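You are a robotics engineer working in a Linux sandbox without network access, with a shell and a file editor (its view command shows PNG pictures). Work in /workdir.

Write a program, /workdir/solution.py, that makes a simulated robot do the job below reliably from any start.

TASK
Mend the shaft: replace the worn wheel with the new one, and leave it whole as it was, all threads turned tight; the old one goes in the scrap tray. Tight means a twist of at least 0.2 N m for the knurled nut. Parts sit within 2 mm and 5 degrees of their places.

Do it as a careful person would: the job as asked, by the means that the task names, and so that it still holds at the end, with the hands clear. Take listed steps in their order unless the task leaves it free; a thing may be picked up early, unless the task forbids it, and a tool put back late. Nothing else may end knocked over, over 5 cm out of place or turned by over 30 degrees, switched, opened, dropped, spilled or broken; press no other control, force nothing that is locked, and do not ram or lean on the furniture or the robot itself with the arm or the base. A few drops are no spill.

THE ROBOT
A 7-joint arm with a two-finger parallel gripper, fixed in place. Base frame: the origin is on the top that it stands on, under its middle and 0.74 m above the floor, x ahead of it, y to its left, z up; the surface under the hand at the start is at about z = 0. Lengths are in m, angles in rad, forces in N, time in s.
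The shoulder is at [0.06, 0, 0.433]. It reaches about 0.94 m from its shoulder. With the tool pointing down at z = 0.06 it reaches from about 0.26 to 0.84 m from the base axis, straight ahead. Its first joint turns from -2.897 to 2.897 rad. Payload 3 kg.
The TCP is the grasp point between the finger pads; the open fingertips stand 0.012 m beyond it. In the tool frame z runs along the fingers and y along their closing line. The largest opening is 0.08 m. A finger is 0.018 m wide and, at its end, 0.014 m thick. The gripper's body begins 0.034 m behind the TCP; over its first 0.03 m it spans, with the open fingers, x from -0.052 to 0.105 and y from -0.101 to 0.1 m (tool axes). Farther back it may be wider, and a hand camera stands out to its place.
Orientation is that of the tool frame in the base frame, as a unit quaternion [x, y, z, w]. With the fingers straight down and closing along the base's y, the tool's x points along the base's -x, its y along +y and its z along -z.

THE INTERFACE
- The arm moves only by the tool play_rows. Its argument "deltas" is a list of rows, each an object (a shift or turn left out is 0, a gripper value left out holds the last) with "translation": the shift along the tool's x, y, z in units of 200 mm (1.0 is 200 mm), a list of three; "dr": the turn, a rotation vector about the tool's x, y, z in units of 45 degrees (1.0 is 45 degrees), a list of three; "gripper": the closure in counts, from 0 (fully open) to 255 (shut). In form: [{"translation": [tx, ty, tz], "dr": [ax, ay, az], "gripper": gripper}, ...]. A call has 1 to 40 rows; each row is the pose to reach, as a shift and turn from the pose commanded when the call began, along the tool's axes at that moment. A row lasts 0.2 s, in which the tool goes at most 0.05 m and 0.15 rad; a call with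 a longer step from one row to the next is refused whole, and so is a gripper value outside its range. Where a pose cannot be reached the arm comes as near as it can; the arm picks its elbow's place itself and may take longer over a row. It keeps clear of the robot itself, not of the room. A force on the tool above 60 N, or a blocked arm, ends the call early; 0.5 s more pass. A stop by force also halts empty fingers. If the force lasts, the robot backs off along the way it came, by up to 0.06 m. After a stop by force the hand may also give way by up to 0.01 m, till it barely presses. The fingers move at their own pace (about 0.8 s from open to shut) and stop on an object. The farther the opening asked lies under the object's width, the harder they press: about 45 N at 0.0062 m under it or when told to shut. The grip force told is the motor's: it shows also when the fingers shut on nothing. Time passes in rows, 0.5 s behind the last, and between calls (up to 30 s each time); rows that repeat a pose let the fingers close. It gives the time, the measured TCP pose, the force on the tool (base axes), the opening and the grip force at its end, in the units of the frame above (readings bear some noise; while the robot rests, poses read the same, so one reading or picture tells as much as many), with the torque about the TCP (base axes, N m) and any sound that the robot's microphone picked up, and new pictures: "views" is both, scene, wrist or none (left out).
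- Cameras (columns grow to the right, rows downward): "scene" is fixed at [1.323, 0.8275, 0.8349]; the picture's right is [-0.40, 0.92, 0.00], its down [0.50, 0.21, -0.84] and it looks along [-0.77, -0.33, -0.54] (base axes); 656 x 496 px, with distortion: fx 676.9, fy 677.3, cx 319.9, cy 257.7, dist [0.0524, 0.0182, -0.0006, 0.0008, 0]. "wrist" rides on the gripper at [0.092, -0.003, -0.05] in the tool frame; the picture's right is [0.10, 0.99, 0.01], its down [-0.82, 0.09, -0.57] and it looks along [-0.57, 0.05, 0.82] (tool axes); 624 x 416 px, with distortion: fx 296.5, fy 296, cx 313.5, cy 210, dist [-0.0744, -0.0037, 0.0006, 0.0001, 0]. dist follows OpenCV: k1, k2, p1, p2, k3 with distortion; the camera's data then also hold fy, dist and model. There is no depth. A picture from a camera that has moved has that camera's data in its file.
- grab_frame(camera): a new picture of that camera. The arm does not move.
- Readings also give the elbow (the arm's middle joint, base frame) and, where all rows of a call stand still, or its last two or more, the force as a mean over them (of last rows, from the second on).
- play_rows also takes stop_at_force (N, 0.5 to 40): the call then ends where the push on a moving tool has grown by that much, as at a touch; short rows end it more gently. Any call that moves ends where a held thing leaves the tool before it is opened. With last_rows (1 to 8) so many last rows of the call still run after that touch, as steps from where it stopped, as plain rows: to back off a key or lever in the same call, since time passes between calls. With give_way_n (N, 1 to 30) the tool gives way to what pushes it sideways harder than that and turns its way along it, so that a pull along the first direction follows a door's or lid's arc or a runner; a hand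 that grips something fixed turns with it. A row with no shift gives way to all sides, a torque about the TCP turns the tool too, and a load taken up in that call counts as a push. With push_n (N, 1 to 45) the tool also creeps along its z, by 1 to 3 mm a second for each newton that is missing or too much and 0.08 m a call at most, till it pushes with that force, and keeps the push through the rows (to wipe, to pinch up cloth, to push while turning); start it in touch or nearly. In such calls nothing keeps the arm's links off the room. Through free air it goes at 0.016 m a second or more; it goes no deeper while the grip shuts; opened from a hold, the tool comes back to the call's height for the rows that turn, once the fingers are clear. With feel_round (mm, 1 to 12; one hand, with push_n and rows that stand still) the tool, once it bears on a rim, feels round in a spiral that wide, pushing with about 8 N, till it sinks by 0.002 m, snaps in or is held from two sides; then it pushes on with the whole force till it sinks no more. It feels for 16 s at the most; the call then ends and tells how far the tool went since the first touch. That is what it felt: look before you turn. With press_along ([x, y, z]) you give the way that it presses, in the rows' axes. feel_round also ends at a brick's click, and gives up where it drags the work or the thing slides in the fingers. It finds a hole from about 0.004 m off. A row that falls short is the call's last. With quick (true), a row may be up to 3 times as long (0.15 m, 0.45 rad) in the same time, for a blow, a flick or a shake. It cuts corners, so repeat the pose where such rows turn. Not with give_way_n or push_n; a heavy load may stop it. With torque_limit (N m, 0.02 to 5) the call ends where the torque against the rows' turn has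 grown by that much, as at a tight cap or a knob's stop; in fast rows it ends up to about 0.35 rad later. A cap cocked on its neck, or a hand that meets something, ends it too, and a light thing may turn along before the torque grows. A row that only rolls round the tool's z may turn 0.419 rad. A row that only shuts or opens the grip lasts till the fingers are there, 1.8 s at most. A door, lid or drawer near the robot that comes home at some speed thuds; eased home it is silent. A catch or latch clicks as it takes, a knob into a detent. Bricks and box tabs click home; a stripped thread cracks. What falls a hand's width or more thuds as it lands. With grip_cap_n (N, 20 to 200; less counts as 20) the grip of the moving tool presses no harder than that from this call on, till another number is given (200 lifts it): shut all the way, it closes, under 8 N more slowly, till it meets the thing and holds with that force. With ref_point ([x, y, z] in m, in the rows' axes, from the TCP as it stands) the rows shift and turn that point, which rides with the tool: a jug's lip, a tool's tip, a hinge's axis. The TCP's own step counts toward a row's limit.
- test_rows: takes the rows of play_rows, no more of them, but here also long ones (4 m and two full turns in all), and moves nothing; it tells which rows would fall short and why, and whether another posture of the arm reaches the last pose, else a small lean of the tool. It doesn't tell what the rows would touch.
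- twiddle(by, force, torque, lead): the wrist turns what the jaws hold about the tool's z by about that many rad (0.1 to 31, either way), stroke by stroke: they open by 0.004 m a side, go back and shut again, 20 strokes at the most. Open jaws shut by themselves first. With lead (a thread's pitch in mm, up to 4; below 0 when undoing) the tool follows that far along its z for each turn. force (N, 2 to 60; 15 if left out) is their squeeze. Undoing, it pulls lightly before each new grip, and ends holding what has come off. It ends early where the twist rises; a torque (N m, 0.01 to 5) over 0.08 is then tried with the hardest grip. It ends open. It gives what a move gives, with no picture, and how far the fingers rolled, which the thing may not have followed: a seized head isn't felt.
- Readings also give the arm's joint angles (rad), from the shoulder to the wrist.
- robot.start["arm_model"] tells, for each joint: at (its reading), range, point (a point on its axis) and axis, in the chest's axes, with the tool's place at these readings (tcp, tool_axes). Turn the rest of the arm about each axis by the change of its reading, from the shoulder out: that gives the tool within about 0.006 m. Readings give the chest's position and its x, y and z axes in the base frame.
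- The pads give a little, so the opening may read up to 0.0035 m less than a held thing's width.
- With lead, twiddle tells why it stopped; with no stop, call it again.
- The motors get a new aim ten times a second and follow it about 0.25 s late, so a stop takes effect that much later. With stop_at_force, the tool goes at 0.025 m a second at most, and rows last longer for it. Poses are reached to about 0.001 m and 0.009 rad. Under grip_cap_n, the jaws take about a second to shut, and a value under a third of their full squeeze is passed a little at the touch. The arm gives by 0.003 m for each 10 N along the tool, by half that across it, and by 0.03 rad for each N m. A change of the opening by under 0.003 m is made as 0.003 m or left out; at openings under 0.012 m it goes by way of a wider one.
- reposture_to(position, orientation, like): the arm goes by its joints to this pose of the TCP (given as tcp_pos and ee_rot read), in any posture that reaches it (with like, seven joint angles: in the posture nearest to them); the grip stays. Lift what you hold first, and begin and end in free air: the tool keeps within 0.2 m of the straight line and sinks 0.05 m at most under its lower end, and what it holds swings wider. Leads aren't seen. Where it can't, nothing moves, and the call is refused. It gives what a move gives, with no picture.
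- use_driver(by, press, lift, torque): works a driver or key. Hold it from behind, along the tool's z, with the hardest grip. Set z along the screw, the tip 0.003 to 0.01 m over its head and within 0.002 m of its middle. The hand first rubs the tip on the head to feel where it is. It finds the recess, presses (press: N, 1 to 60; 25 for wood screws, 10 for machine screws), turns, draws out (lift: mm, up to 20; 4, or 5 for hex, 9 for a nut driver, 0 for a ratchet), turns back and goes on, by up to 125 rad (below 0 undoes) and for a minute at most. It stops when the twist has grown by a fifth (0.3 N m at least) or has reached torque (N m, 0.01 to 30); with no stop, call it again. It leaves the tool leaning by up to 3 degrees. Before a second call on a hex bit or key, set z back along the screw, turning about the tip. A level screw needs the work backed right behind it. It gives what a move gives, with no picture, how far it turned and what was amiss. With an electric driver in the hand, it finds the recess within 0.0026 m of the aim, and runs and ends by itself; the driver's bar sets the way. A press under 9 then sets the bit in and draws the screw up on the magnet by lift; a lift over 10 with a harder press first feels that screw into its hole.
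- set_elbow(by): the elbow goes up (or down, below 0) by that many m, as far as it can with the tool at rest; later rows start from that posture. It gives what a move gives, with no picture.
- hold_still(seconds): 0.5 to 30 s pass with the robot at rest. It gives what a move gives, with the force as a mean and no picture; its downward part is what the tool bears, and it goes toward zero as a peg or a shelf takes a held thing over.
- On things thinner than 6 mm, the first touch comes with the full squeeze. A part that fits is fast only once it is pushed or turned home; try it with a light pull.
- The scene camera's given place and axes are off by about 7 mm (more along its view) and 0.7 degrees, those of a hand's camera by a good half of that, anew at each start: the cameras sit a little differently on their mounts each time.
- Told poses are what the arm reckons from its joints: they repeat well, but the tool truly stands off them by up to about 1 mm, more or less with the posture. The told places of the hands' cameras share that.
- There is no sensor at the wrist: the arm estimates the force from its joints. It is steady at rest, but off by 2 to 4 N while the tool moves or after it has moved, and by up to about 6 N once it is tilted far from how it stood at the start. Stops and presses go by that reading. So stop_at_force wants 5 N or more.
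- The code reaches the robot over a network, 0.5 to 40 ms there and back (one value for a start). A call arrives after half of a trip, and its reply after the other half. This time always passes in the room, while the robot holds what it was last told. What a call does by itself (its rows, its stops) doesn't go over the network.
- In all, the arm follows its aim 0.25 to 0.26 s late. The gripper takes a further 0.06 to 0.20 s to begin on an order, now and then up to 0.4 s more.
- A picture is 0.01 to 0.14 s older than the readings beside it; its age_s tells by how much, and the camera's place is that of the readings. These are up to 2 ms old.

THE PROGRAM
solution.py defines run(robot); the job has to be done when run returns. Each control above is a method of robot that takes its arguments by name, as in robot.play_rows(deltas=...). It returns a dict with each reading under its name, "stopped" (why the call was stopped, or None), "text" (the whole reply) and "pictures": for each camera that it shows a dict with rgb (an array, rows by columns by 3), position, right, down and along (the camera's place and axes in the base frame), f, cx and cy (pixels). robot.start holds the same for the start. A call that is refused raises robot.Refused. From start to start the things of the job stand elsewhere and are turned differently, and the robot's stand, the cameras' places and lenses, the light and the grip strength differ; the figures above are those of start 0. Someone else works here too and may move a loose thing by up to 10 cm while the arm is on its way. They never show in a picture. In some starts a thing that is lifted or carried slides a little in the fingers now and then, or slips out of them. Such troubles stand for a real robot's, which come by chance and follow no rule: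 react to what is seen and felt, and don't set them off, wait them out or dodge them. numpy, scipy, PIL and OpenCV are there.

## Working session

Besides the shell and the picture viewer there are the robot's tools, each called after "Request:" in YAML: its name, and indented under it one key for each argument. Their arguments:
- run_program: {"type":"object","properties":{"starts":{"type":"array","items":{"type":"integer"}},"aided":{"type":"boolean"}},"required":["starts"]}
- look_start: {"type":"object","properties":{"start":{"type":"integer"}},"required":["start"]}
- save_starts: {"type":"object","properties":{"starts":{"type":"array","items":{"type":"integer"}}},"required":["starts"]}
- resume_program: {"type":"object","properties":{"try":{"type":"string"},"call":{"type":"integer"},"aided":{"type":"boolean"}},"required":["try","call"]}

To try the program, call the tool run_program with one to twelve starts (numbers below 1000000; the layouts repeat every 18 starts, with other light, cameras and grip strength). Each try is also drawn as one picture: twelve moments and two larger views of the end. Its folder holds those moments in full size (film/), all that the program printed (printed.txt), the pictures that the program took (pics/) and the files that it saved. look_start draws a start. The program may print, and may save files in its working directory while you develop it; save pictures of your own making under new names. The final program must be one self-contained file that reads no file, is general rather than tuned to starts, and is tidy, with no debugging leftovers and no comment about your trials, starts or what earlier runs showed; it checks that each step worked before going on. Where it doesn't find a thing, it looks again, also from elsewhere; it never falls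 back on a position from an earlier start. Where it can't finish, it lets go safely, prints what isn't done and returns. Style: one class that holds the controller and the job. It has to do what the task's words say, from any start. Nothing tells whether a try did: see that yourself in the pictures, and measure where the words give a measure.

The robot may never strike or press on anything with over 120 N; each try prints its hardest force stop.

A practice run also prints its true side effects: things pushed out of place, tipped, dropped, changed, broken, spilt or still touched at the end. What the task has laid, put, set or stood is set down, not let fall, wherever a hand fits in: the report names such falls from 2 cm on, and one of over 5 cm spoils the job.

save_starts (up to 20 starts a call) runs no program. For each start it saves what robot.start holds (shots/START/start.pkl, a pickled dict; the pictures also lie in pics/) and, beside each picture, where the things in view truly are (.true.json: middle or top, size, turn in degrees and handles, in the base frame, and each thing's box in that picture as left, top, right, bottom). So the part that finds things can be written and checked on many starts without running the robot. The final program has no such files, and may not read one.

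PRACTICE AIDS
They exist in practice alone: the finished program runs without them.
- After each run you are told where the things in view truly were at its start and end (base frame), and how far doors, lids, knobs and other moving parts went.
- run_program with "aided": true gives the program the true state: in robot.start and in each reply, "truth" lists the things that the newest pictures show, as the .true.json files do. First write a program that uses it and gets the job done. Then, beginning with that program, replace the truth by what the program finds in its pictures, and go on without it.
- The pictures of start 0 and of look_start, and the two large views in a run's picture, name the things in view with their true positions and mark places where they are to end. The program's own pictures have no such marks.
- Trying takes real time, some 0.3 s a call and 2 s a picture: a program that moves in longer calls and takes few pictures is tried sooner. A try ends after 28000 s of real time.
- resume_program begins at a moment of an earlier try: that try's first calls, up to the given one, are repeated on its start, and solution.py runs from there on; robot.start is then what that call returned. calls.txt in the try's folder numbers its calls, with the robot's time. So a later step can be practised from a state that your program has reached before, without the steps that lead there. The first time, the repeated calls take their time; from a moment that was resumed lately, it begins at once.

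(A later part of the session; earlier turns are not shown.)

```bash
cd /workdir && ls && wc -l src/*.py && cat build.sh && cat src/00_head.py src/10_motion.py src/20_plan.py
```

```text
b1.py
base.py
build.sh
ddata.py
ed.py
lg.sh
marg.py
mkres.py
mont.py
pics
rdata.py
reach.py
runs
shots
smoke.py
solution.py
src
src_bak1
start0
summ.py
t_ask.py
t_ask2.py
t_cal.py
t_coarse.py
t_fit.py
t_h.py
t_h2.py
t_h3.py
t_h4.py
t_h5.py
t_hand.py
t_over.py
t_ring.py
t_ring2.py
t_st.py
t_st2.py
t_st3.py
t_stand.py
t_stand2.py
t_survey.py
t_tray.py
util.py
v
   95 src/00_head.py
  134 src/10_motion.py
  213 src/20_plan.py
  298 src/30_vision.py
  276 src/40_find.py
  122 src/50_survey.py
  246 src/60_handle.py
  169 src/70_job.py
   42 src/dev_collect.py
   53 src/dev_drop.py
   63 src/dev_log.py
   17 src/dev_travel.py
 1728 total
if [ -n "$1" ]; then cat src/[0-9]*.py $1 > solution.py; else cat src/[0-9]*.py | grep -v "self.last_score" > solution.py; fi
"""Mends the gluer feed shaft: strips it to the worn wheel, fits the new one and builds it up."""
import cv2
import numpy as np
from scipy.optimize import least_squares
from scipy.spatial.transform import Rotation


class ShaftMender:
    """The controller and the job. A ring's place is the middle of its lower face."""

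    UP = np.array([0.0, 0.0, 1.0])

    # Rings at nominal size: outer radius, thickness, colour of the side, and the bands of the
    # face as (outer radius, colour) from the rim inward, the last of them being the bore.
    RINGS = {
        "boss": (0.0215, 0.0327, "green", [(0.0215, "green")]),
        "pulley": (0.0260, 0.0152, "iron", [(0.0260, "iron")]),
        "lower spacer": (0.0162, 0.0135, "brass", [(0.0162, "brass"), (0.0102, "hole")]),
        "worn wheel": (0.0257, 0.0173, "tan", [(0.0257, "tan"), (0.0176, "steel"), (0.0102, "hole")]),
        "new wheel": (0.0269, 0.0173, "blue", [(0.0269, "blue"), (0.0176, "steel"), (0.0102, "hole")]),
        "spacer": (0.0162, 0.0135, "brass", [(0.0162, "brass"), (0.0102, "hole")]),
        "bearing": (0.0200, 0.0115, "steel",
                    [(0.0200, "steel"), (0.0174, "black"), (0.0130, "steel"), (0.0102, "hole")]),
        "collar": (0.0148, 0.0115, "red", [(0.0148, "red"), (0.0102, "hole")]),
        "nut": (0.0178, 0.0144, "black", [(0.0178, "black"), (0.0062, "hole")]),
    }
    BEVELS = {"bearing": 0.0005, "nut": 0.0003}  # by so much their bevelled rims look smaller
    COLOURS = {
        "green": (58, 88, 70), "iron": (62, 60, 56), "brass": (135, 102, 32), "tan": (180, 130, 102),
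        "blue": (62, 135, 168), "steel": (135, 136, 138), "red": (155, 44, 38), "black": (42, 42, 43),
        "hole": (28, 29, 28), "table": (122, 125, 122),
    }
    FIXED = ["boss", "pulley", "lower spacer"]
    UPPER = ["spacer", "bearing", "collar"]
    PUSH_FIT = "bearing"
    TURNED = ("nut", PUSH_FIT)               # these are held with the hand upright
    SHAFT = (0.0096, 0.1115)                 # radius, height of its shoulder
    STUD = (0.0058, 0.1330)                  # radius, height of its tip
    PLATE = np.array([0.0575, 0.0475, 0.008])  # half length, half width, height
    TRAY_RIM, TRAY_FLOOR = 0.028, 0.004
    LEAFLET_HEIGHT, LEAFLET_LEAN = 0.285, 0.52
    PITCH_MM = 1.75
    TIGHT = 0.2

    # The fingers are shorter than the shaft, so rings are held with the hand leaning this far:
    # the shaft then passes between the palm and the camera.
    LEAN = np.radians(45)
    LEANS = np.radians([0, 12, 22, 31, 45])
    SWINGS = range(-120, 181, 15)            # turns of the wrist, in degrees, from camera toward the base
    HOVER = 0.045                            # height over a grip from which a ring is looked at
    SIDES = (range(-90, -44, 15), range(75, 136, 15), range(0, 31, 15))  # swings for views from three sides
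    BANDS = ((0.0, 1.0), (0.33, 0.60), (0.44, 0.52))  # distances from the shoulder, ever easier to reach
    SLANTS = np.radians([(0, 0)] + [(yaw, 90) for yaw in range(0, 180, 20)]
                        + [(yaw, tilt) for tilt in (22, 45, 68) for yaw in range(0, 360, 30)])
    SEARCH_TURNS = (0.0, 0.6, -0.6, -1.3, 1.3)
    SEEN, SURE = 0.48, 0.66                  # scores at which a ring counts as seen, and as beyond doubt
    ATTEMPTS = 8

    # The hand as boxes in the tool frame (lower corner, upper corner).
    HAND = np.array([
        [[-0.020, -0.102, -0.060], [0.020, 0.102, -0.034]],      # palm
        [[-0.027, -0.104, -0.112], [0.027, 0.104, -0.060]],
        [[-0.032, -0.050, -0.115], [0.032, 0.050, -0.060]],
        [[-0.053, -0.018, -0.090], [-0.030, 0.018, -0.048]],     # block at its back
        [[0.075, -0.022, -0.085], [0.113, 0.022, -0.042]],       # camera and bracket
        [[0.030, -0.012, -0.100], [0.080, 0.012, -0.068]],
        [[-0.040, -0.092, -0.160], [0.040, 0.000, -0.112]],      # nose and plug of the wrist
        [[-0.015, 0.000, -0.145], [0.015, 0.110, -0.112]],
    ])
    WRIST = ((0.046, -0.170, -0.112), (0.055, -0.260, -0.160))  # cylinders round the tool's z
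    STAND = np.array([[-0.19, -0.13], [0.15, 0.20]])  # the plate that the arm stands on

    def __init__(self, robot):
        self.robot = robot
        self.arm = {key: np.array(value) for key, value in robot.start["arm_model"].items()}
        self.chest = np.array(robot.start["chest position"])
        self.shoulder = self.chest + self.arm["point"][0]
        self.read(robot.start)
        self.reset_aim()
        self.mount = np.zeros(6)             # correction of the hand camera, in its own axes
        self.axis = None                     # where the shaft stands
        self.table = 0.0
        self.scale = 1.0
        self.plate_yaw = 0.0
        self.stack = self.FIXED + ["worn wheel"] + self.UPPER + ["nut"]
        self.loose = {}                      # places of the rings that lie about
        self.askew = {}                      # yaw and tilt of those that may not lie flat
        self.tray = None                     # middle, yaw, half sizes
        self.leaflet = np.zeros((0, 3))
        self.bare = None                     # places on the table that are free
        self.held = None
        self.held_width = 0.0
        self.held_lean = 0.0                 # the hand's lean at which the held ring is level
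        self.held_true = True                # whether it sits well enough in the fingers to be fitted

    # ------------------------------------------------------------------ moving

    @staticmethod
    def require(condition, trouble):
        if not condition:
            raise RuntimeError(trouble)

    def read(self, reply):
        self.pos = np.array(reply["tcp_pos"])
        self.rot = Rotation.from_quat(reply["ee_rot"]).as_matrix()
        self.force = np.array(reply["contact_force"])
        self.torque = np.array(reply["wrist_torque"])
        self.joints = np.array(reply["joint angles"])
        self.width = reply["gripper_width"]
        self.stopped = reply["stopped"] or ""
        return self.stopped

    def reset_aim(self):
        self.aim_pos, self.aim_rot, self.aim_checks = self.pos.copy(), self.rot.copy(), 1

    @staticmethod
    def heading(yaw):
        return np.array([np.cos(yaw), np.sin(yaw), 0.0])

    def orient(self, yaw, lean):
        """Tool axes with the camera toward yaw, and the fingers pointing that way by lean."""
        out = self.heading(yaw)
        x = np.cos(lean) * out + np.sin(lean) * self.UP
        z = np.sin(lean) * out - np.cos(lean) * self.UP
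        return np.column_stack([x, np.cross(z, x), z])

    def ahead(self, rot):
        """The level direction from the fingers toward the camera."""
        return np.cross(self.UP, rot[:, 1])

    def bearing_of(self, point):
        return np.arctan2(point[1] - self.shoulder[1], point[0] - self.shoulder[0])

    def to_polar(self, pos, rot, near=0.6):
        """A pose as bearing, distance, height, the wrist's swing (near a given one) and the hand's lean."""
        bearing = self.bearing_of(pos)
        yaw = np.arctan2(rot[0, 1], -rot[1, 1])
        swing = (yaw - bearing - near) % (2 * np.pi) - np.pi + near
        distance = np.linalg.norm((pos - self.shoulder)[:2])
        return np.array([bearing, distance, pos[2], swing, np.arcsin(rot[2, 0])])

    def from_polar(self, polar):
        bearing, distance, height, swing, lean = polar
        pos = self.shoulder + distance * self.heading(bearing)
        return np.array([pos[0], pos[1], height]), self.orient(bearing + np.pi + swing, lean)

    def arc(self, start, end):
        """Poses that go round the arm's base, from one at the wrist's present swing to another."""
        a, b = self.to_polar(*start, near=-self.joints[6]), self.to_polar(*end)
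        gap = np.abs(b - a)
        length = np.linalg.norm([gap[0] * max(a[1], b[1]), gap[1], gap[2]])
        turn = np.hypot((b - a)[0] + (b - a)[3], gap[4])
        count = int(max(length / 0.03, turn / 0.12)) + 1
        return [self.from_polar(a + (b - a) * k / count) for k in range(1, count + 1)]

    @staticmethod
    def straight(corners, rot):
        """Poses with the same axes along straight lines through the corners."""
        return [(pos, rot) for a, b in zip(corners, corners[1:])
                for pos in np.linspace(a, b, int(np.ceil(np.linalg.norm(b - a) / 0.02)) + 1)[1:]]

    def line(self, pos, rot, step):
        turn = Rotation.from_matrix(self.aim_rot.T @ rot).as_rotvec()
        shift = pos - self.aim_pos
        count = int(max(min(np.linalg.norm(shift) / step, 39), np.linalg.norm(turn) / 0.12)) + 1
        return [(self.aim_pos + shift * k / count,
                 self.aim_rot @ Rotation.from_rotvec(turn * k / count).as_matrix())
                for k in range(1, count + 1)]

    def rows(self, poses):
        """The poses as rows from the commanded one, with turns that run on past half a circle."""
        back, turn, rows = self.aim_rot.T, np.zeros(3), []
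        for pos, rot in poses:
            short = Rotation.from_matrix(back @ rot).as_rotvec()
            long = short * (1 - 2 * np.pi / max(np.linalg.norm(short), 1e-9))
            turn = min(short, long, key=lambda way: np.linalg.norm(way - turn))
            rows.append({"translation": (back @ (pos - self.aim_pos) / 0.2).tolist(),
                         "dr": (turn / (np.pi / 4)).tolist()})
        return rows

    def play(self, poses, **options):
        """Runs through the poses and keeps track of the commanded one. Tells if it got there."""
        for first in range(0, len(poses), 40):
            part = poses[first:first + 40]
            origin, way = self.aim_pos, part[-1][0] - self.aim_pos
            unturned = np.allclose(self.aim_rot, part[-1][1], atol=0.01)
            self.read(self.robot.play_rows(deltas=self.rows(part), **options))
            if not self.stopped:
                self.aim_pos, self.aim_rot = part[-1]
            elif unturned and "row's line" in self.stopped:
                self.aim_pos = origin + way * (way @ (self.pos - origin)) / max(way @ way, 1e-12)
            else:
                self.reset_aim()
            give = 1 + np.linalg.norm(self.force) / 15
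            astray = (np.linalg.norm(self.aim_pos - self.pos) > 0.005 * give
                      or not np.allclose(self.aim_rot, self.rot, atol=0.04 * give))
            if astray:
                self.reset_aim()
            self.check_hold()
            if self.stopped or astray:
                return False
        return True

    def check_hold(self):
        """Notices when the held ring has left the fingers, and opens them lest they shut on the shaft."""
        name = self.held
        if name and ("left the tool" in self.stopped or self.width < self.held_width - 0.007):
            self.release(np.r_[self.pos[:2], self.table])
            self.askew[name] = np.zeros(2)
            raise RuntimeError(f"the {name} slipped out of the fingers")

    def trim_aim(self):
        """In free air the readings scatter round the commanded pose, so their mean tells it."""
        self.aim_checks = min(self.aim_checks + 1, 5)
        turn = Rotation.from_matrix(self.aim_rot.T @ self.rot).as_rotvec() / self.aim_checks
        self.aim_rot = self.aim_rot @ Rotation.from_rotvec(turn).as_matrix()
        self.aim_pos = self.aim_pos + (self.pos - self.aim_pos) / self.aim_checks

    def move(self, pos, rot=None, step=0.025, **options):
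        rot = self.aim_rot if rot is None else rot
        return self.play(self.line(np.array(pos, float), rot, step), **options)

    def move_to_height(self, height, **options):
        return self.move([self.aim_pos[0], self.aim_pos[1], height], **options)

    def set_jaws(self, opening):
        counts = int(round(255 * (1 - np.clip(opening / 0.08, 0, 1))))
        if self.read(self.robot.play_rows(deltas=[{"gripper": counts}] * 2, grip_cap_n=200)):
            self.reset_aim()
    # ---------------------------------------------------------------- planning

    def forward(self, joints):
        """The tool's pose, and a point and the direction of each joint's axis."""
        rot, shift, points, axes = np.eye(3), self.chest, [], []
        turns = Rotation.from_rotvec(self.arm["axis"] * (joints - self.arm["at"])[:, None])
        for turn, point, axis in zip(turns.as_matrix(), self.arm["point"], self.arm["axis"]):
            points.append(rot @ point + shift)
            axes.append(rot @ axis)
            rot = rot @ turn
            shift = points[-1] - rot @ point
        return (rot @ self.arm["tcp"] + shift, rot @ self.arm["tool_axes"].T,
                np.array(points), np.array(axes))

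    def posture(self, pos, rot, near=None):
        """Joint angles for a pose, near given ones or with the elbow up; None if there are none."""
        bearing, _, _, swing, _ = self.to_polar(pos, rot)
        joints = np.array([bearing, 0.5, 0.0, 2.1, 0.0, 0.6, -swing]) if near is None else near
        for _ in range(30):
            at, axes_now, points, axes = self.forward(joints)
            miss = np.r_[pos - at, 0.3 * Rotation.from_matrix(rot @ axes_now.T).as_rotvec()]
            if np.linalg.norm(miss) < 0.001:
                return joints
            slope = np.c_[np.cross(axes, at - points), 0.3 * axes]
            step = slope @ np.linalg.solve(slope.T @ slope + 1e-4 * np.eye(6), miss)
            joints = np.clip(joints + step * min(1.0, 0.3 / np.abs(step).max()), *self.arm["range"].T)
        return None

    def ease(self, joints):
        """How far, in rad, a posture is from the joints' ends and from a straight arm."""
        if joints is None:
            return -1.0
        low, high = self.arm["range"].T
        return min(np.min(joints - low), np.min(high - joints), joints[3] - 0.6)

    def outline(self, middle, yaw, half, heights):
        """Points along a level rectangle, at each of the heights."""
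        run = np.linspace(-1, 1, int(max(half[:2]) / 0.004))
        one = np.ones_like(run)
        u, v = np.r_[run, run, one, -one] * half[0], np.r_[one, -one, run, run] * half[1]
        flat = np.outer(u, self.heading(yaw)) + np.outer(v, self.heading(yaw + np.pi / 2))
        return np.vstack([flat + [middle[0], middle[1], z] for z in heights])

    @staticmethod
    def circle(middle, radius, heights, count=20):
        angle = np.arange(count) * 2 * np.pi / count
        flat = radius * np.c_[np.cos(angle), np.sin(angle), np.zeros(count)]
        return np.vstack([flat + [middle[0], middle[1], z] for z in heights])

    def size(self, name):
        """A ring's radius and thickness."""
        return self.scale * np.array(self.RINGS[name][:2])

    def seat(self, below):
        """The place on the shaft on top of the given rings."""
        return np.r_[self.axis, self.table + sum(self.size(name)[1] for name in below)]

    def tip(self):
        return self.table + self.scale * self.STUD[1]

    def obstacles(self, without=()):
        """Points on all that the arm has to keep clear of."""
        found = [self.leaflet, self.outline(self.STAND.mean(0), 0.0, np.ptp(self.STAND, axis=0) / 2,
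                                            [0.07, 0.10]),
                 self.circle(self.shoulder, 0.065, np.arange(0.12, 0.4, 0.03))]
        if self.axis is not None and "shaft" not in without:
            plate = self.scale * self.PLATE
            found.append(self.outline(self.axis, self.plate_yaw, plate, [self.table + plate[2]]))
            found.append(self.circle(self.axis, self.SHAFT[0], self.tip() - np.arange(7) * 0.012, 8))
            for k, name in enumerate(self.stack):
                ends = self.seat(self.stack[:k])[2] + np.array([0, self.size(name)[1]])
                found.append(self.circle(self.axis, self.size(name)[0], ends))
        if self.tray is not None:
            found.append(self.outline(*self.tray, self.table + np.array([0.015, self.TRAY_RIM + 0.002])))
        for name, place in self.loose.items():
            if name not in without:
                radius, thickness = self.size(name)
                top = thickness / 2 + radius if name in self.askew else thickness
                found.append(self.circle(place, radius, [place[2] + top]))
        return np.vstack(found)

    @staticmethod
    def fingers(opening):
        """Both fingers as boxes in the tool frame."""
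        side = opening / 2
        finger = np.array([[[-0.010, side, -0.010], [0.010, side + 0.015, 0.012]],
                           [[-0.011, side + 0.002, -0.022], [0.011, side + 0.021, -0.010]],
                           [[-0.011, side + 0.004, -0.034], [0.011, side + 0.027, -0.022]]])
        return np.concatenate([finger, np.sort(finger * [1, -1, 1], axis=1)])

    def clearance(self, points, pos, rot, opening, joints=None):
        """The least distance of the hand, and with joints of the forearm too, from the points."""
        boxes = np.concatenate([self.HAND, self.fingers(opening)])
        local = (points - pos) @ rot
        outside = np.maximum(np.maximum(boxes[:, None, 0] - local, local - boxes[:, None, 1]), 0)
        least = np.sqrt((outside ** 2).sum(2).min())
        for radius, low, high in self.WRIST:
            least = min(least, np.hypot(np.maximum(np.hypot(local[:, 0], local[:, 1]) - radius, 0),
                                        local[:, 2] - np.clip(local[:, 2], low, high)).min())
        if joints is not None:
            _, _, at, axes = self.forward(joints)
            balls = np.vstack([np.linspace(at[5], at[3], 6), at[5] + np.outer([-0.07, 0.07], axes[5]),
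                               (at[5] + pos - 0.21 * rot[:, 2]) / 2])
            least = min(least, np.linalg.norm(points - balls[:, None], axis=2).min() - 0.062)
        return least

    def grip_point(self, place, rot):
        """Where the TCP is when the pads hold a ring at this place, the fingertips just off its seat."""
        drop = 0.012 * abs(rot[2, 2]) + 0.009 * abs(rot[2, 0])
        return place + (drop + 0.0018) * self.UP - 0.003 * rot[:, 2] * [1, 1, 0]

    def cruise(self):
        """The TCP's height at which a held ring passes over the shaft."""
        return self.tip() + 0.04

    def way_out(self, pos, rot, height):
        """Two waypoints up from a pose: straight up at first, then outward if the base is too near."""
        low = np.r_[pos[:2], max(pos[2], self.table + 0.02 + self.HOVER)]
        high = np.r_[pos[:2], max(pos[2], height)]
        out = self.heading(self.bearing_of(pos))
        while (high - self.shoulder) @ out < 0.4 and self.ease(self.posture(high, rot)) < 0.15:
            high = high + 0.02 * out
        return low, high

    def stance(self, place, lean, opening, without=(), swings=SWINGS, back=0.0):
        """The best way to hold the hand over a place: its merit (from 1 on it is roomy) and axes.

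        The hand comes straight down, or from so far back.
        """
        points = self.obstacles(without)
        points = points[np.linalg.norm((points - place)[:, :2], axis=1) < 0.4]
        best = (0.0, None)
        for swing in np.radians(swings):
            rot = self.orient(self.bearing_of(place) + np.pi + swing, lean)
            grip = self.grip_point(place, rot)
            if self.clearance(points, grip, rot, opening) < 0.002:
                continue
            joints = self.posture(grip, rot)
            ease = self.ease(joints)
            if ease <= 0:
                continue
            way = np.linspace(*self.way_out(grip - back * self.ahead(rot), rot, self.cruise()), 5)
            room = min(self.clearance(points, grip, rot, opening, joints),
                       *(self.clearance(points, pos, rot, opening) for pos in way))
            merit = min(room / 0.012, ease / 0.2, 2.5)
            merit *= 1 + 0.1 * min(ease, 0.8) + min(room, 0.05) - 0.02 * abs(swing)
            if merit > best[0] and room > 0.002 and self.ease(self.posture(way[-1], rot)) > 0.05:
                best = (merit, rot)
        return best

    def into_band(self, pos, band):
        """The nearest place whose distance from the shoulder lies in the band."""
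        out = self.heading(self.bearing_of(pos))
        distance = (pos - self.shoulder) @ out
        return pos + (np.clip(distance, *band) - distance) * out

    def room_on_way(self, points, pos, rot):
        """The least distance from the points of the open hand and of a ring that it might hold."""
        aside = np.linalg.norm((points - pos)[:, :2], axis=1) - 0.03
        over = pos[2] - 0.017 - points[:, 2]
        return min(self.clearance(points, pos, rot, 0.08), np.hypot(np.maximum(aside, 0), np.maximum(over, 0)).min())

    def route(self, pos, rot, band):
        """Poses to above pos: up, then across within the band, at the least height that is clear."""
        points = self.obstacles()
        for height in [self.table + 0.08] * bool(self.held) + list(np.arange(self.cruise(), 0.37, 0.04)):
            start, end = self.way_out(self.aim_pos, self.aim_rot, height), self.way_out(pos, rot, height)
            first, last = self.into_band(start[1], band), self.into_band(end[1], band)
            across = (self.straight([start[1], first], self.aim_rot) + self.arc((first, self.aim_rot), (last, rot))
                      + self.straight([last, end[1]], rot))
            room = [self.room_on_way(points, *pose) for pose in across]
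            if min(room) > 0.02 or height >= self.cruise() and min(room) > min(room[0], room[-1]) - 0.002:
                break
        return self.straight([self.aim_pos, *start], self.aim_rot) + across + self.straight(end[::-1], rot)

    def in_reach(self, poses):
        some = poses[::-(len(poses) // 40 + 1)][::-1]
        return "fall short" not in self.robot.test_rows(deltas=self.rows(some))["text"]

    def take_route(self, pos, rot):
        """Goes to above pos by the most direct route that the arm can follow. Tells if it got there."""
        for band in self.BANDS:
            poses = self.route(pos, rot, band)
            if self.in_reach(poses):
                return self.play(poses)
        return False

    def travel(self, pos, rot):
        """Goes over everything to a pose in free air, from a new posture if the present one falls short."""
        if not self.take_route(pos, rot):
            self.reposture(pos, rot)
            self.require(self.take_route(pos, rot), "the arm does not get to a place")
        self.trim_aim()
        if np.linalg.norm(pos - self.aim_pos) > 0.002:
            self.require(self.move(pos, rot), "the arm was stopped on its way")
            self.trim_aim()

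    def reposture(self, pos, rot):
        """High over everything, brings the arm into its usual posture for going to a pose."""
        height = self.LEAFLET_HEIGHT + 0.08
        high = self.into_band(np.r_[pos[:2], height], self.BANDS[-1])
        joints = self.posture(high, rot)
        self.require(joints is not None, "a place is out of reach")
        self.rise(height)
        self.move(self.into_band(self.aim_pos, self.BANDS[-1]))
        self.read(self.robot.reposture_to(position=high.tolist(), like=joints.tolist(),
                                          orientation=Rotation.from_matrix(rot).as_quat().tolist()))
        self.reset_aim()
        self.check_hold()

    def rise(self, height=0.0):
        way = self.way_out(self.aim_pos, self.aim_rot, max(height, self.cruise()))
        self.play(self.straight([self.aim_pos, *way], self.aim_rot))
```

```bash
cd /workdir && cat src/60_handle.py
```

```text
    # ----------------------------------------------------------- handling rings

    def opening(self, name):
        return 2 * self.size(name)[0] + 0.014

    def grips(self, name):
        return -0.005 < self.width - 2 * self.size(name)[0] < 0.003

    def stance_at(self, name, place, lean):
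        return self.stance(place, lean, self.opening(name), [name] + ["shaft"] * int(self.on_axis(place)))

    def lean_for(self, name):
        """The hand's lean at which a ring is held on the shaft."""
        return 0.0 if name in self.TURNED else self.LEAN

    def grasp(self, name, place, rot, back=0.0):
        """Lowers the open fingers round a ring, grips it and lifts it clear."""
        goal = self.grip_point(place, rot)
        start = np.r_[goal[:2], self.aim_pos[2] - 0.005] - back * self.ahead(rot)
        self.move(start, rot)
        self.move(goal, step=0.005, stop_at_force=10)
        self.require(self.pos[2] < goal[2] + 0.007, f"the hand does not get down to the {name}")
        self.set_jaws(0.0)
        if back and self.grips(name):
            self.move(start, step=0.005, stop_at_force=15)
        if not self.grips(name):
            self.set_jaws(self.opening(name))
            raise RuntimeError(f"the fingers missed the {name}")
        self.take_up(name, np.arcsin(rot[2, 0]))

    def take_up(self, name, lean):
        self.held, self.held_width, self.held_lean, self.held_true = name, self.width, lean, True
        self.loose.pop(name, None)
        self.askew.pop(name, None)
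        if name in self.stack:
            self.stack.remove(name)
        self.lift_clear()

    def wring(self, height):
        """Works the held push fit along the shaft till the TCP is that high; twisting it eases its way."""
        count = 12 * int(abs(height - self.aim_pos[2]) / 0.004 + 1)
        start, poses = self.aim_pos - self.seat([]), []
        for k in range(1, count + 1):
            turn = Rotation.from_euler("z", 0.14 * (abs((k + 9) % 12 - 6) - 3)).as_matrix()
            lift = (height - self.aim_pos[2]) * k / count
            poses.append((self.seat([]) + turn @ start + lift * self.UP, turn @ self.aim_rot))
        self.play(poses, stop_at_force=35)

    def lift_clear(self):
        """Feels the way up: right off the shaft, or else a little. A ring that is stuck is let go."""
        at_shaft = self.on_axis(self.pos)
        height = self.cruise() if at_shaft else min(self.pos[2] + 0.03, self.cruise())
        if self.pos[2] > height - 0.003:
            return
        eased = self.table + self.scale * self.SHAFT[1] + 0.02
        if at_shaft and self.held == self.PUSH_FIT and self.pos[2] < eased:
            self.wring(eased)
        self.move(self.pos + 0.003 * self.UP)
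        for _ in range(4):
            if self.move_to_height(height, step=0.005, stop_at_force=25):
                return
            self.move(self.pos - 0.002 * self.UP)
        if self.held:
            self.release(self.pos - self.grip_point(np.zeros(3), self.rot))
        raise RuntimeError("the hand does not come up")

    def pick_off_shaft(self, name):
        place = self.seat(self.stack[:-1]) if name in self.stack else self.loose[name]
        rot = self.stance_at(name, place, self.lean_for(name))[1]
        self.require(rot is not None, "there is no room for the hand at the shaft")
        self.travel(np.r_[self.grip_point(place, rot)[:2], self.cruise()], rot)
        self.set_jaws(self.opening(name))
        self.grasp(name, place, rot)

    def ways_to(self, name, place, leans, swings):
        """Ways to take a loose ring, as axes and how far back the hand starts; the first lean is preferred."""
        merit, rot = self.stance(place, leans[0], self.opening(name), [name], swings)
        if merit > 0.6:
            yield rot, 0.0
        finer = np.add.outer(swings, [-5, 0, 5]).ravel()
        others = [(*self.stance(place, lean, self.opening(name), [name], finer, back), back)
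                  for lean, back in [(lean, 0.0) for lean in set(leans)] + [(self.LEAN + 0.1, 0.06)]]
        for merit, rot, back in sorted(others, key=lambda way: 10 * way[2] - way[0]):
            if merit > 0:
                yield rot, back

    def approach(self, name, place, leans, swings=SWINGS):
        """Holds the open fingers over a loose ring, for the best way to take it that the arm can follow."""
        for rot, back in self.ways_to(name, place, leans, swings):
            grip = self.grip_point(place, rot)
            over = grip + self.HOVER * self.UP - back * self.ahead(rot)
            if any(self.in_reach(self.route(over, rot, band) + self.straight([over, grip], rot))
                   for band in self.BANDS):
                self.travel(over, rot)
                self.set_jaws(self.opening(name))
                return rot, back
        raise RuntimeError(f"there is no room for the hand at the {name}")

    def pick_up(self, name, lean):
        """Picks up a ring that lies flat from where a last look shows it, with this lean if there is room."""
        for _ in range(4):
            place = self.loose[name]
            way = self.approach(name, place, [lean, *self.LEANS])
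            self.require(self.look_at(name), f"the {name} is not where it was")
            if np.linalg.norm(self.loose[name] - place) < 0.008:
                flat = self.loose[name][2] < self.table + self.PLATE[2] - 0.002
                self.grasp(name, self.loose[name], *way)
                self.held_true = flat
                return
        raise RuntimeError(f"the {name} does not stay in one place")

    def pick_up_askew(self, name):
        """Picks up a ring that leans or stands on edge, by the two ends of its level diameter."""
        yaw, tilt = self.askew[name]
        place = self.loose[name] - 0.007 * np.sin(tilt) ** 2 * self.UP
        if abs(np.sin(tilt)) > 0.4:
            swings = np.degrees(yaw - self.bearing_of(place)) % 180 + np.array([-180, 0])
            rot, back = self.approach(name, place, self.LEANS[[0, 1, 3, 4]], swings)
        else:
            rot, back = self.approach(name, place, self.LEANS)
        self.grasp(name, place, rot, back)
        level = self.held_lean + tilt * np.round(self.heading(yaw) @ self.ahead(rot))
        self.held_lean = level - np.pi * np.round((level - self.LEAN / 2) / np.pi)
        self.held_true = False

    def look_at(self, name):
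        """Measures where a ring near the hand lies. Tells if it was seen."""
        view = self.look()
        for reach in (0.015, 0.12):
            place, score = self.spot_ring([view], name, self.loose[name], reach, 0.0015)
            if score > self.SEEN:
                self.loose[name] = self.fit_ring(view, name, place, [0.003, 0.003, 0.0003, 0.01, 0.01])[0]
                return True
        self.askew[name] = np.zeros(2)
        return False

    def fetch(self, name, lean=None):
        """Gets a ring into the hand; with a lean given, level at that lean, regripping if need be."""
        for _ in range(3):
            if self.on_shaft(name):
                self.pick_off_shaft(name)
            elif name in self.askew:
                self.pick_up_askew(name)
            else:
                self.pick_up(name, lean or 0.0)
            if lean is None or self.held_true and abs(self.held_lean - lean) < 0.01:
                return
            self.park(lean)
        raise RuntimeError(f"the {name} cannot be gripped as it has to be")

    def set_down(self, place, rot):
        """Lowers the held ring until it rests at a place, lets go and checks that it lies there."""
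        name, goal = self.held, self.grip_point(place, rot)
        self.travel(goal + self.HOVER * self.UP, rot)
        self.move(goal + 0.008 * self.UP, step=0.005, stop_at_force=8)
        for _ in range(2):
            self.move(goal - 0.012 * self.UP, step=0.002, stop_at_force=7)
            if self.pos[2] < goal[2] + 0.002:
                break
        self.require(self.pos[2] < goal[2] + (0.009 if self.held_true else 0.02),
                     f"something is in the way of the {name}")
        self.release(place)
        self.move_to_height(goal[2] + self.HOVER, step=0.012)
        self.require(self.look_at(name), f"the {name} did not stay where it was set down")

    def release(self, place):
        """Lets go of the held ring, which is then taken to be at that place."""
        name, self.held = self.held, None
        self.loose[name] = place
        self.set_jaws(self.opening(name))

    def parking_spot(self, name, leans):
        """A place on bare table where the hand has room at each of the leans, and its axes for the first."""
        spots = self.bare
        gaps = np.linalg.norm(spots[:, None, :2] - self.obstacles()[:, :2], axis=2).min(1)
        cost = (np.linalg.norm(spots[:, :2] - self.axis, axis=1) - 2 * np.minimum(gaps, 0.11)
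                + 0.7 * np.abs(np.linalg.norm((spots - self.shoulder)[:, :2], axis=1) - 0.52))
        best = (0.0, None, None)
        for spot in spots[np.argsort(cost + 10 * (gaps < 0.055))[:40]]:
            merit, rot = self.stance_at(name, spot, leans[0])
            if merit > best[0]:
                merit = min([merit] + [self.stance_at(name, spot, lean)[0] for lean in leans[1:]])
            if merit > best[0]:
                best = (merit, spot, rot)
            if merit > 1.5:
                break
        self.require(best[0] > 0, "no free place is found on the table")
        return best[1:]

    def park(self, lean=None):
        """Sets the held ring down on bare table, where the hand has room to take it again at that lean."""
        leans = [np.clip(self.held_lean, 0, self.LEAN), self.lean_for(self.held) if lean is None else lean]
        spot, rot = self.parking_spot(self.held, leans)
        self.bare = self.bare[np.linalg.norm(self.bare - spot, axis=1) > 0.03]
        self.set_down(spot, rot)

    def tray_stance(self):
        """Where in the tray, and with which lean and axes, the hand can best set the worn wheel down.

        Only where the hand cannot get down to the floor is the place a little above it.
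        """
        middle, yaw, half = self.tray
        play = np.maximum(half - self.size("worn wheel")[0] - 0.013, 0)
        shifts = np.mgrid[-1:1:11j, -1:1:3j].reshape(2, -1).T[:, np.argsort(-half)] * play
        best = (0.0, None, None, None)
        for height in self.table + self.TRAY_FLOOR + np.array([0.0, 0.015, 0.035]):
            for u, v in sorted(shifts, key=np.linalg.norm):
                place = np.r_[middle, height] + u * self.heading(yaw) + v * self.heading(yaw + np.pi / 2)
                for lean in self.LEANS[:-1]:
                    merit, rot = self.stance_at("worn wheel", place, lean)
                    if merit > best[0]:
                        best = (merit, place, lean, rot)
                    if merit > 0.9:
                        return best[1:]
            if best[0] > 0.2:
                return best[1:]
        raise RuntimeError("the hand does not reach into the tray")

    def lower_over_shaft(self, name, depth, slack):
        """Threads the held ring on the shaft until it rests within slack of that height."""
        rot = self.stance_at(name, np.r_[self.axis, depth], self.held_lean)[1]
        self.require(rot is not None, "there is no room for the hand at the shaft")
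        self.travel(self.grip_point(np.r_[self.axis, self.tip() + 0.016], rot), rot)
        nudge = np.zeros(2)
        for attempt in range(7):
            offset, tilt = self.ring_in_hand()[:2]
            if abs(tilt) > 0.2 or np.linalg.norm(offset + self.grip_point(np.zeros(3), rot)) > 0.007:
                break
            over = self.axis + nudge - offset[:2]
            self.move(np.r_[over, self.aim_pos[2] - 0.002])
            self.move(np.r_[over, depth - offset[2] - 0.009], step=0.003, stop_at_force=10)
            entered = depth + 0.002 < self.pos[2] + offset[2] < self.table + self.scale * self.SHAFT[1] + 0.004
            if name == self.PUSH_FIT and entered:
                self.wring(depth - offset[2] - 0.006)
                self.move_to_height(self.pos[2])
            if self.pos[2] + offset[2] < depth + slack:
                return
            yielded = (self.pos - self.aim_pos)[:2]
            if np.linalg.norm(yielded) > 0.0004:
                nudge += yielded + 0.0004 * yielded / np.linalg.norm(yielded)
            else:
                nudge = 0.002 * self.heading(2.1 * attempt)[:2]
            self.move(self.pos + 0.006 * self.UP, step=0.003)
        self.held_true = False
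        raise RuntimeError(f"the {name} does not go on")
```

```bash
cd /workdir && cat src/70_job.py; cat src/dev_log.py; cat mkres.py; cat smoke.py
```

```text
    # ----------------------------------------------------------------- the job

    def nut_gap(self):
        """How far the nut is over its seat, as seen from where the hand is."""
        below = [name for name in self.stack if name != "nut"]
        gap = self.ring_on_shaft(self.look(), "nut", below)
        if gap is None:
            self.hover_over_shaft()
            gap = self.ring_on_shaft(self.look(), "nut", below)
        if gap is None:
            self.stack, self.loose["nut"] = below, self.seat([])
            raise RuntimeError("the nut has left the shaft")
        return gap

    def reach_round_nut(self, gap):
        """Brings the open fingers round the nut, with the wrist in the middle of its range."""
        rot = self.orient(self.bearing_of(self.axis) + np.pi + 0.5, 0.0)
        height = self.seat(self.FIXED + ["new wheel"] + self.UPPER)[2] + gap + 0.010
        self.play(self.arc((self.aim_pos, self.aim_rot), (np.r_[self.axis, self.aim_pos[2]], rot)))
        self.move(np.r_[self.axis, height], rot, step=0.004, stop_at_force=10)
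        self.require(self.pos[2] < height + 0.004, "the hand does not get down to the nut")

    def tighten_nut(self, gap):
        """Turns the seated nut slowly with the hardest grip. Tells if it stood well over the twist asked."""
        for twist in self.TIGHT * np.array([3.0, 2.0]):
            self.reach_round_nut(gap)
            self.set_jaws(0.0)
            self.require(self.grips("nut"), "the fingers missed the nut")
            self.play([(self.aim_pos, self.aim_rot @ Rotation.from_euler("z", angle).as_matrix())
                       for angle in np.linspace(0.01, 0.4, 40)], torque_limit=twist)
            tight = "torque grew" in self.stopped
            self.set_jaws(self.opening("nut") + 0.006)
            if tight:
                return True
        return False

    def turn_nut(self, gap, by, **options):
        """Turns the nut, which is that far over its seat, along its thread. Tells why it stopped."""
        self.reach_round_nut(gap)
        self.read(self.robot.twiddle(by=by, force=35, lead=np.sign(by) * self.PITCH_MM, **options))
        self.reset_aim()
        return self.stopped

    def nut_is_free(self, gap):
        """Tries with a light pull whether the nut is at the end of its thread; if so, it stays held."""
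        self.reach_round_nut(gap)
        self.set_jaws(0.0)
        height = self.pos[2]
        self.move(self.pos + 0.005 * self.UP, step=0.002)
        if self.pos[2] > height + 0.003 and self.grips("nut"):
            return True
        self.move_to_height(height)
        self.set_jaws(self.opening("nut") + 0.006)
        return False

    def undo_nut(self):
        if self.on_shaft("nut"):
            self.hover_over_shaft()
        for _ in range(10):
            if not self.on_shaft("nut"):
                return self.lay_aside("nut")
            self.set_jaws(self.opening("nut") + 0.006)
            gap = self.nut_gap()
            if gap > 0.008 and self.nut_is_free(gap) or "come off" in self.turn_nut(gap, -3 * np.pi):
                self.set_jaws(0.0)
                self.take_up("nut", 0.0)
        raise RuntimeError("the nut has not come off")

    def lay_aside(self, name):
        """Sees to it that a ring lies flat on the table, well away from the shaft."""
        near = np.linalg.norm(self.loose.get(name, self.axis)[:2] - self.axis) < 0.09
        if not self.held and (near or name in self.askew):
            self.fetch(name)
        if self.held:
            self.park()

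    def press_home(self, name):
        """Presses on a ring's face with the fingertips, one on either side of the shaft."""
        self.set_jaws(2 * self.SHAFT[0] + 0.008)
        self.move(self.seat(self.stack + [name]) + 0.002 * self.UP, step=0.004, stop_at_force=35)
        self.lift_clear()

    def seated(self, name):
        """Tells if a ring on the shaft is seen to lie on its seat; the push fit is pressed home first."""
        self.hover_over_shaft()
        if name == self.PUSH_FIT:
            self.press_home(name)
        gap = self.ring_on_shaft(self.look(), name, self.stack)
        return gap is not None and gap < 0.004

    def fit(self, name):
        seat = self.seat(self.stack)
        if not (self.on_shaft(name) and self.seated(name)):
            self.fetch(name, self.lean_for(name))
            self.lower_over_shaft(name, seat[2], 0.005)
            self.release(seat)
            self.lift_clear()
            self.require(self.seated(name), f"the {name} is not on its seat")
        self.count_as_fitted(name)

    def count_as_fitted(self, name):
        del self.loose[name]
        self.stack.append(name)

    def do_up_nut(self):
        if self.on_shaft("nut") and self.loose["nut"][2] < self.tip() - 0.008:
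            self.hover_over_shaft()
        else:
            self.undo_nut()
            self.fetch("nut", 0.0)
            self.lower_over_shaft("nut", self.tip() - 0.005, 0.003)
            self.release(np.r_[self.axis, self.tip()])
        self.set_jaws(self.opening("nut") + 0.006)
        for _ in range(8):
            gap = self.nut_gap()
            if gap < 0.003 and self.tighten_nut(gap):
                self.count_as_fitted("nut")
                return self.lift_clear()
            self.turn_nut(gap, 5 * np.pi, torque=1.5 * self.TIGHT)
        raise RuntimeError("the nut does not come tight on its seat")

    def scrap_worn_wheel(self):
        self.require(self.tray is not None, "the scrap tray is not found")
        place, lean, rot = self.tray_stance()
        self.fetch("worn wheel", lean)
        self.travel(self.grip_point(place, rot) + self.HOVER * self.UP, rot)
        self.require(self.sees_tray(), "the scrap tray is not where it was")
        self.set_down(place, rot)
        self.require(self.within(self.loose["worn wheel"], *self.tray), "the worn wheel is not in the tray")

    def withdraw(self):
        """Sets down what is still held and takes the hand clear."""
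        if not self.held and self.width < 0.04:
            self.set_jaws(0.05)
        if self.bare is not None:
            self.lift_clear()
        if self.held:
            self.held_true = False
            self.park()
        self.rise(0.25)

    def persist(self, step, *arguments):
        """Carries out a step; after a mishap it looks how things stand and tries again."""
        for attempt in range(self.ATTEMPTS):
            try:
                if attempt:
                    self.withdraw()
                if attempt and self.bare is not None:
                    self.take_stock()
                step(*arguments)
                return True
            except (RuntimeError, self.robot.Refused) as trouble:
                print(f"Trouble: {trouble}.")
        return False

    def mend(self):
        steps = [("find the parts", self.survey), ("take the nut off", self.undo_nut)]
        steps += [(f"take the {name} off", self.lay_aside, name) for name in self.UPPER[::-1] + ["worn wheel"]]
        steps += [(f"fit the {name}", self.fit, name) for name in ["new wheel"] + self.UPPER]
        steps += [("turn the nut tight", self.do_up_nut), ("scrap the worn wheel", self.scrap_worn_wheel)]
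        while steps and self.persist(*steps[0][1:]):
            steps.pop(0)
        self.persist(self.withdraw)
        print("Not done: " + "; ".join(step[0] for step in steps) + "." if steps else "The shaft is mended.")


def run(robot):
    ShaftMender(robot).mend()


def instrument(robot):
    import time, builtins
    log=open('log.txt','w',buffering=1)
    np.set_printoptions(precision=4,suppress=True,linewidth=250)
    T={}; st={'n':0,'pic':0,'t':0,'depth':0}
    def P(*a): builtins.print(*a,file=log)
    def note(*a):
        P('!!!',*a); st['said']=st.get('said',0)+1
        if st['said']<7 or 'Trouble' not in str(a[0]): builtins.print(*a)
    def short(x):
        if isinstance(x,dict): return 'view'
        if isinstance(x,(list,tuple)): return '['+' '.join(short(y) for y in x[:5])+']'
        if isinstance(x,np.ndarray): return str(x) if x.size<7 else 'arr%s'%(x.shape,)
        if isinstance(x,(float,np.floating)): return '%.4f'%x
        return str(x)[:40] if not callable(x) else x.__name__
    class R:
        start=robot.start; Refused=robot.Refused
        def __getattr__(s,k):
            def f(**kw):
                o=getattr(robot,k)(**kw); st['n']+=1
                if 'tcp_pos' in o:
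                    st['t']=o['clock']
                    P('      #%d'%st['n'],k,len(kw.get('deltas',[])),{a:b for a,b in kw.items() if a in('stop_at_force','by','grip_cap_n')} or '','t',o['clock'],o['tcp_pos'],'F',o['contact_force'],'w',o['gripper_width'],o['grip_force'],'j',np.round(o['joint angles'],2),('STOP: '+o['stopped']) if o['stopped'] else '',[l for l in o['text'].split('\n') if 'sound' in l or 'rolled' in l or 'heard' in l] or '')
                else: P('      #%d'%st['n'],k,o['text'][:200].replace('\n',' ') if k=='test_rows' else '')
                if o.get('pictures'):
                    st['pic']+=1; P('      pic',st['pic'])
                    for x in o.get('truth',[]):
                        if 'centre' in x and x['name'] not in('belt pulley',):
                            n=x['name']+('-low' if x['name']=='brass spacer' and .04<x['centre'][2]<.06 else '')
                            v=(x['centre'][:2],x['foot_top_z'],x['tilt'])
                            if T.get(n)!=v: P('        TRUTH',n,*v)
                            T[n]=v
                return o
            return f
    m=ShaftMender(R())
    def dump():
        import pickle
        pickle.dump({k:v for k,v in m.__dict__.items() if k not in('robot','T') and not callable(v)},open('state_%d.pkl'%st['n'],'wb')); P('STATE',st['n'])
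    m.dump=dump
    def wrap(k):
        g=getattr(m,k)
        def f(*a,**kw):
            t=time.process_time()
            if k in BIG: P('>>',k,short(a))
            if k=='persist': dump()
            try: r=g(*a,**kw)
            except RuntimeError as e:
                P('  XX',k,e); raise
            if r is not None: P('  =',k,short(a),'->',short(r),'%.1fs'%(time.process_time()-t),'score %s'%np.round(m.last_score,2) if k in('ring_on_shaft','ring_in_hand','sees_tray') and hasattr(m,'last_score') else '','swing %.0f'%np.degrees(m.to_polar(a[1],r[1])[3]) if k=='stance_at' and r[1] is not None else '','ring at %s'%(m.pos+r[0]) if k=='ring_in_hand' else '')
            if k=='fit_shaft': P('  SHAFT',m.axis,'table %.4f scale %.3f'%(m.table,m.scale),m.mount)
            return r
        setattr(m,k,f)
    BIG='persist take_stock grasp pick_up pick_up_askew wring press_home pick_off_shaft park set_down lower_over_shaft'.split()
    for k in BIG+'approach spot_ring best_pose inspect sees_tray fit_ring ring_in_hand ring_on_shaft fit_shaft find_tray fit_plate find_leaflet stance_at tray_stance feel_table nut_is_free tighten_nut'.split():
        if hasattr(m,k): wrap(k)
    m.P=P; m.T=T; globals()['print']=note
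    return m


def run(robot):
    instrument(robot).mend()
# mkres.py RUN N body.py : solution.py that resumes with the state dumped at call N
import sys,base64,zlib,os
run,n,body=sys.argv[1:4]
os.system('sh build.sh src/dev_log.py')
b=base64.b64encode(zlib.compress(open(f'runs/{run}/state_{n}.pkl','rb').read())).decode()
open('solution.py','a').write(f'''

def run(robot):
    import pickle,zlib,base64
    S=pickle.loads(zlib.decompress(base64.b64decode({b!r})))
    robot.start.setdefault('arm_model',S['arm'])
    m=instrument(robot); P=m.P
    m.__dict__.update(S)
'''+''.join('    '+l for l in open(body)))
import os,sys,runpy
from util import *
class F(Fake):
    class Refused(Exception): pass
    def play_rows(s,**k): print('smoke ok'); sys.exit()
    test_rows=grab_frame=play_rows
f=F(0); os.chdir('/tmp'); runpy.run_path('/workdir/solution.py')['run'](f)
```

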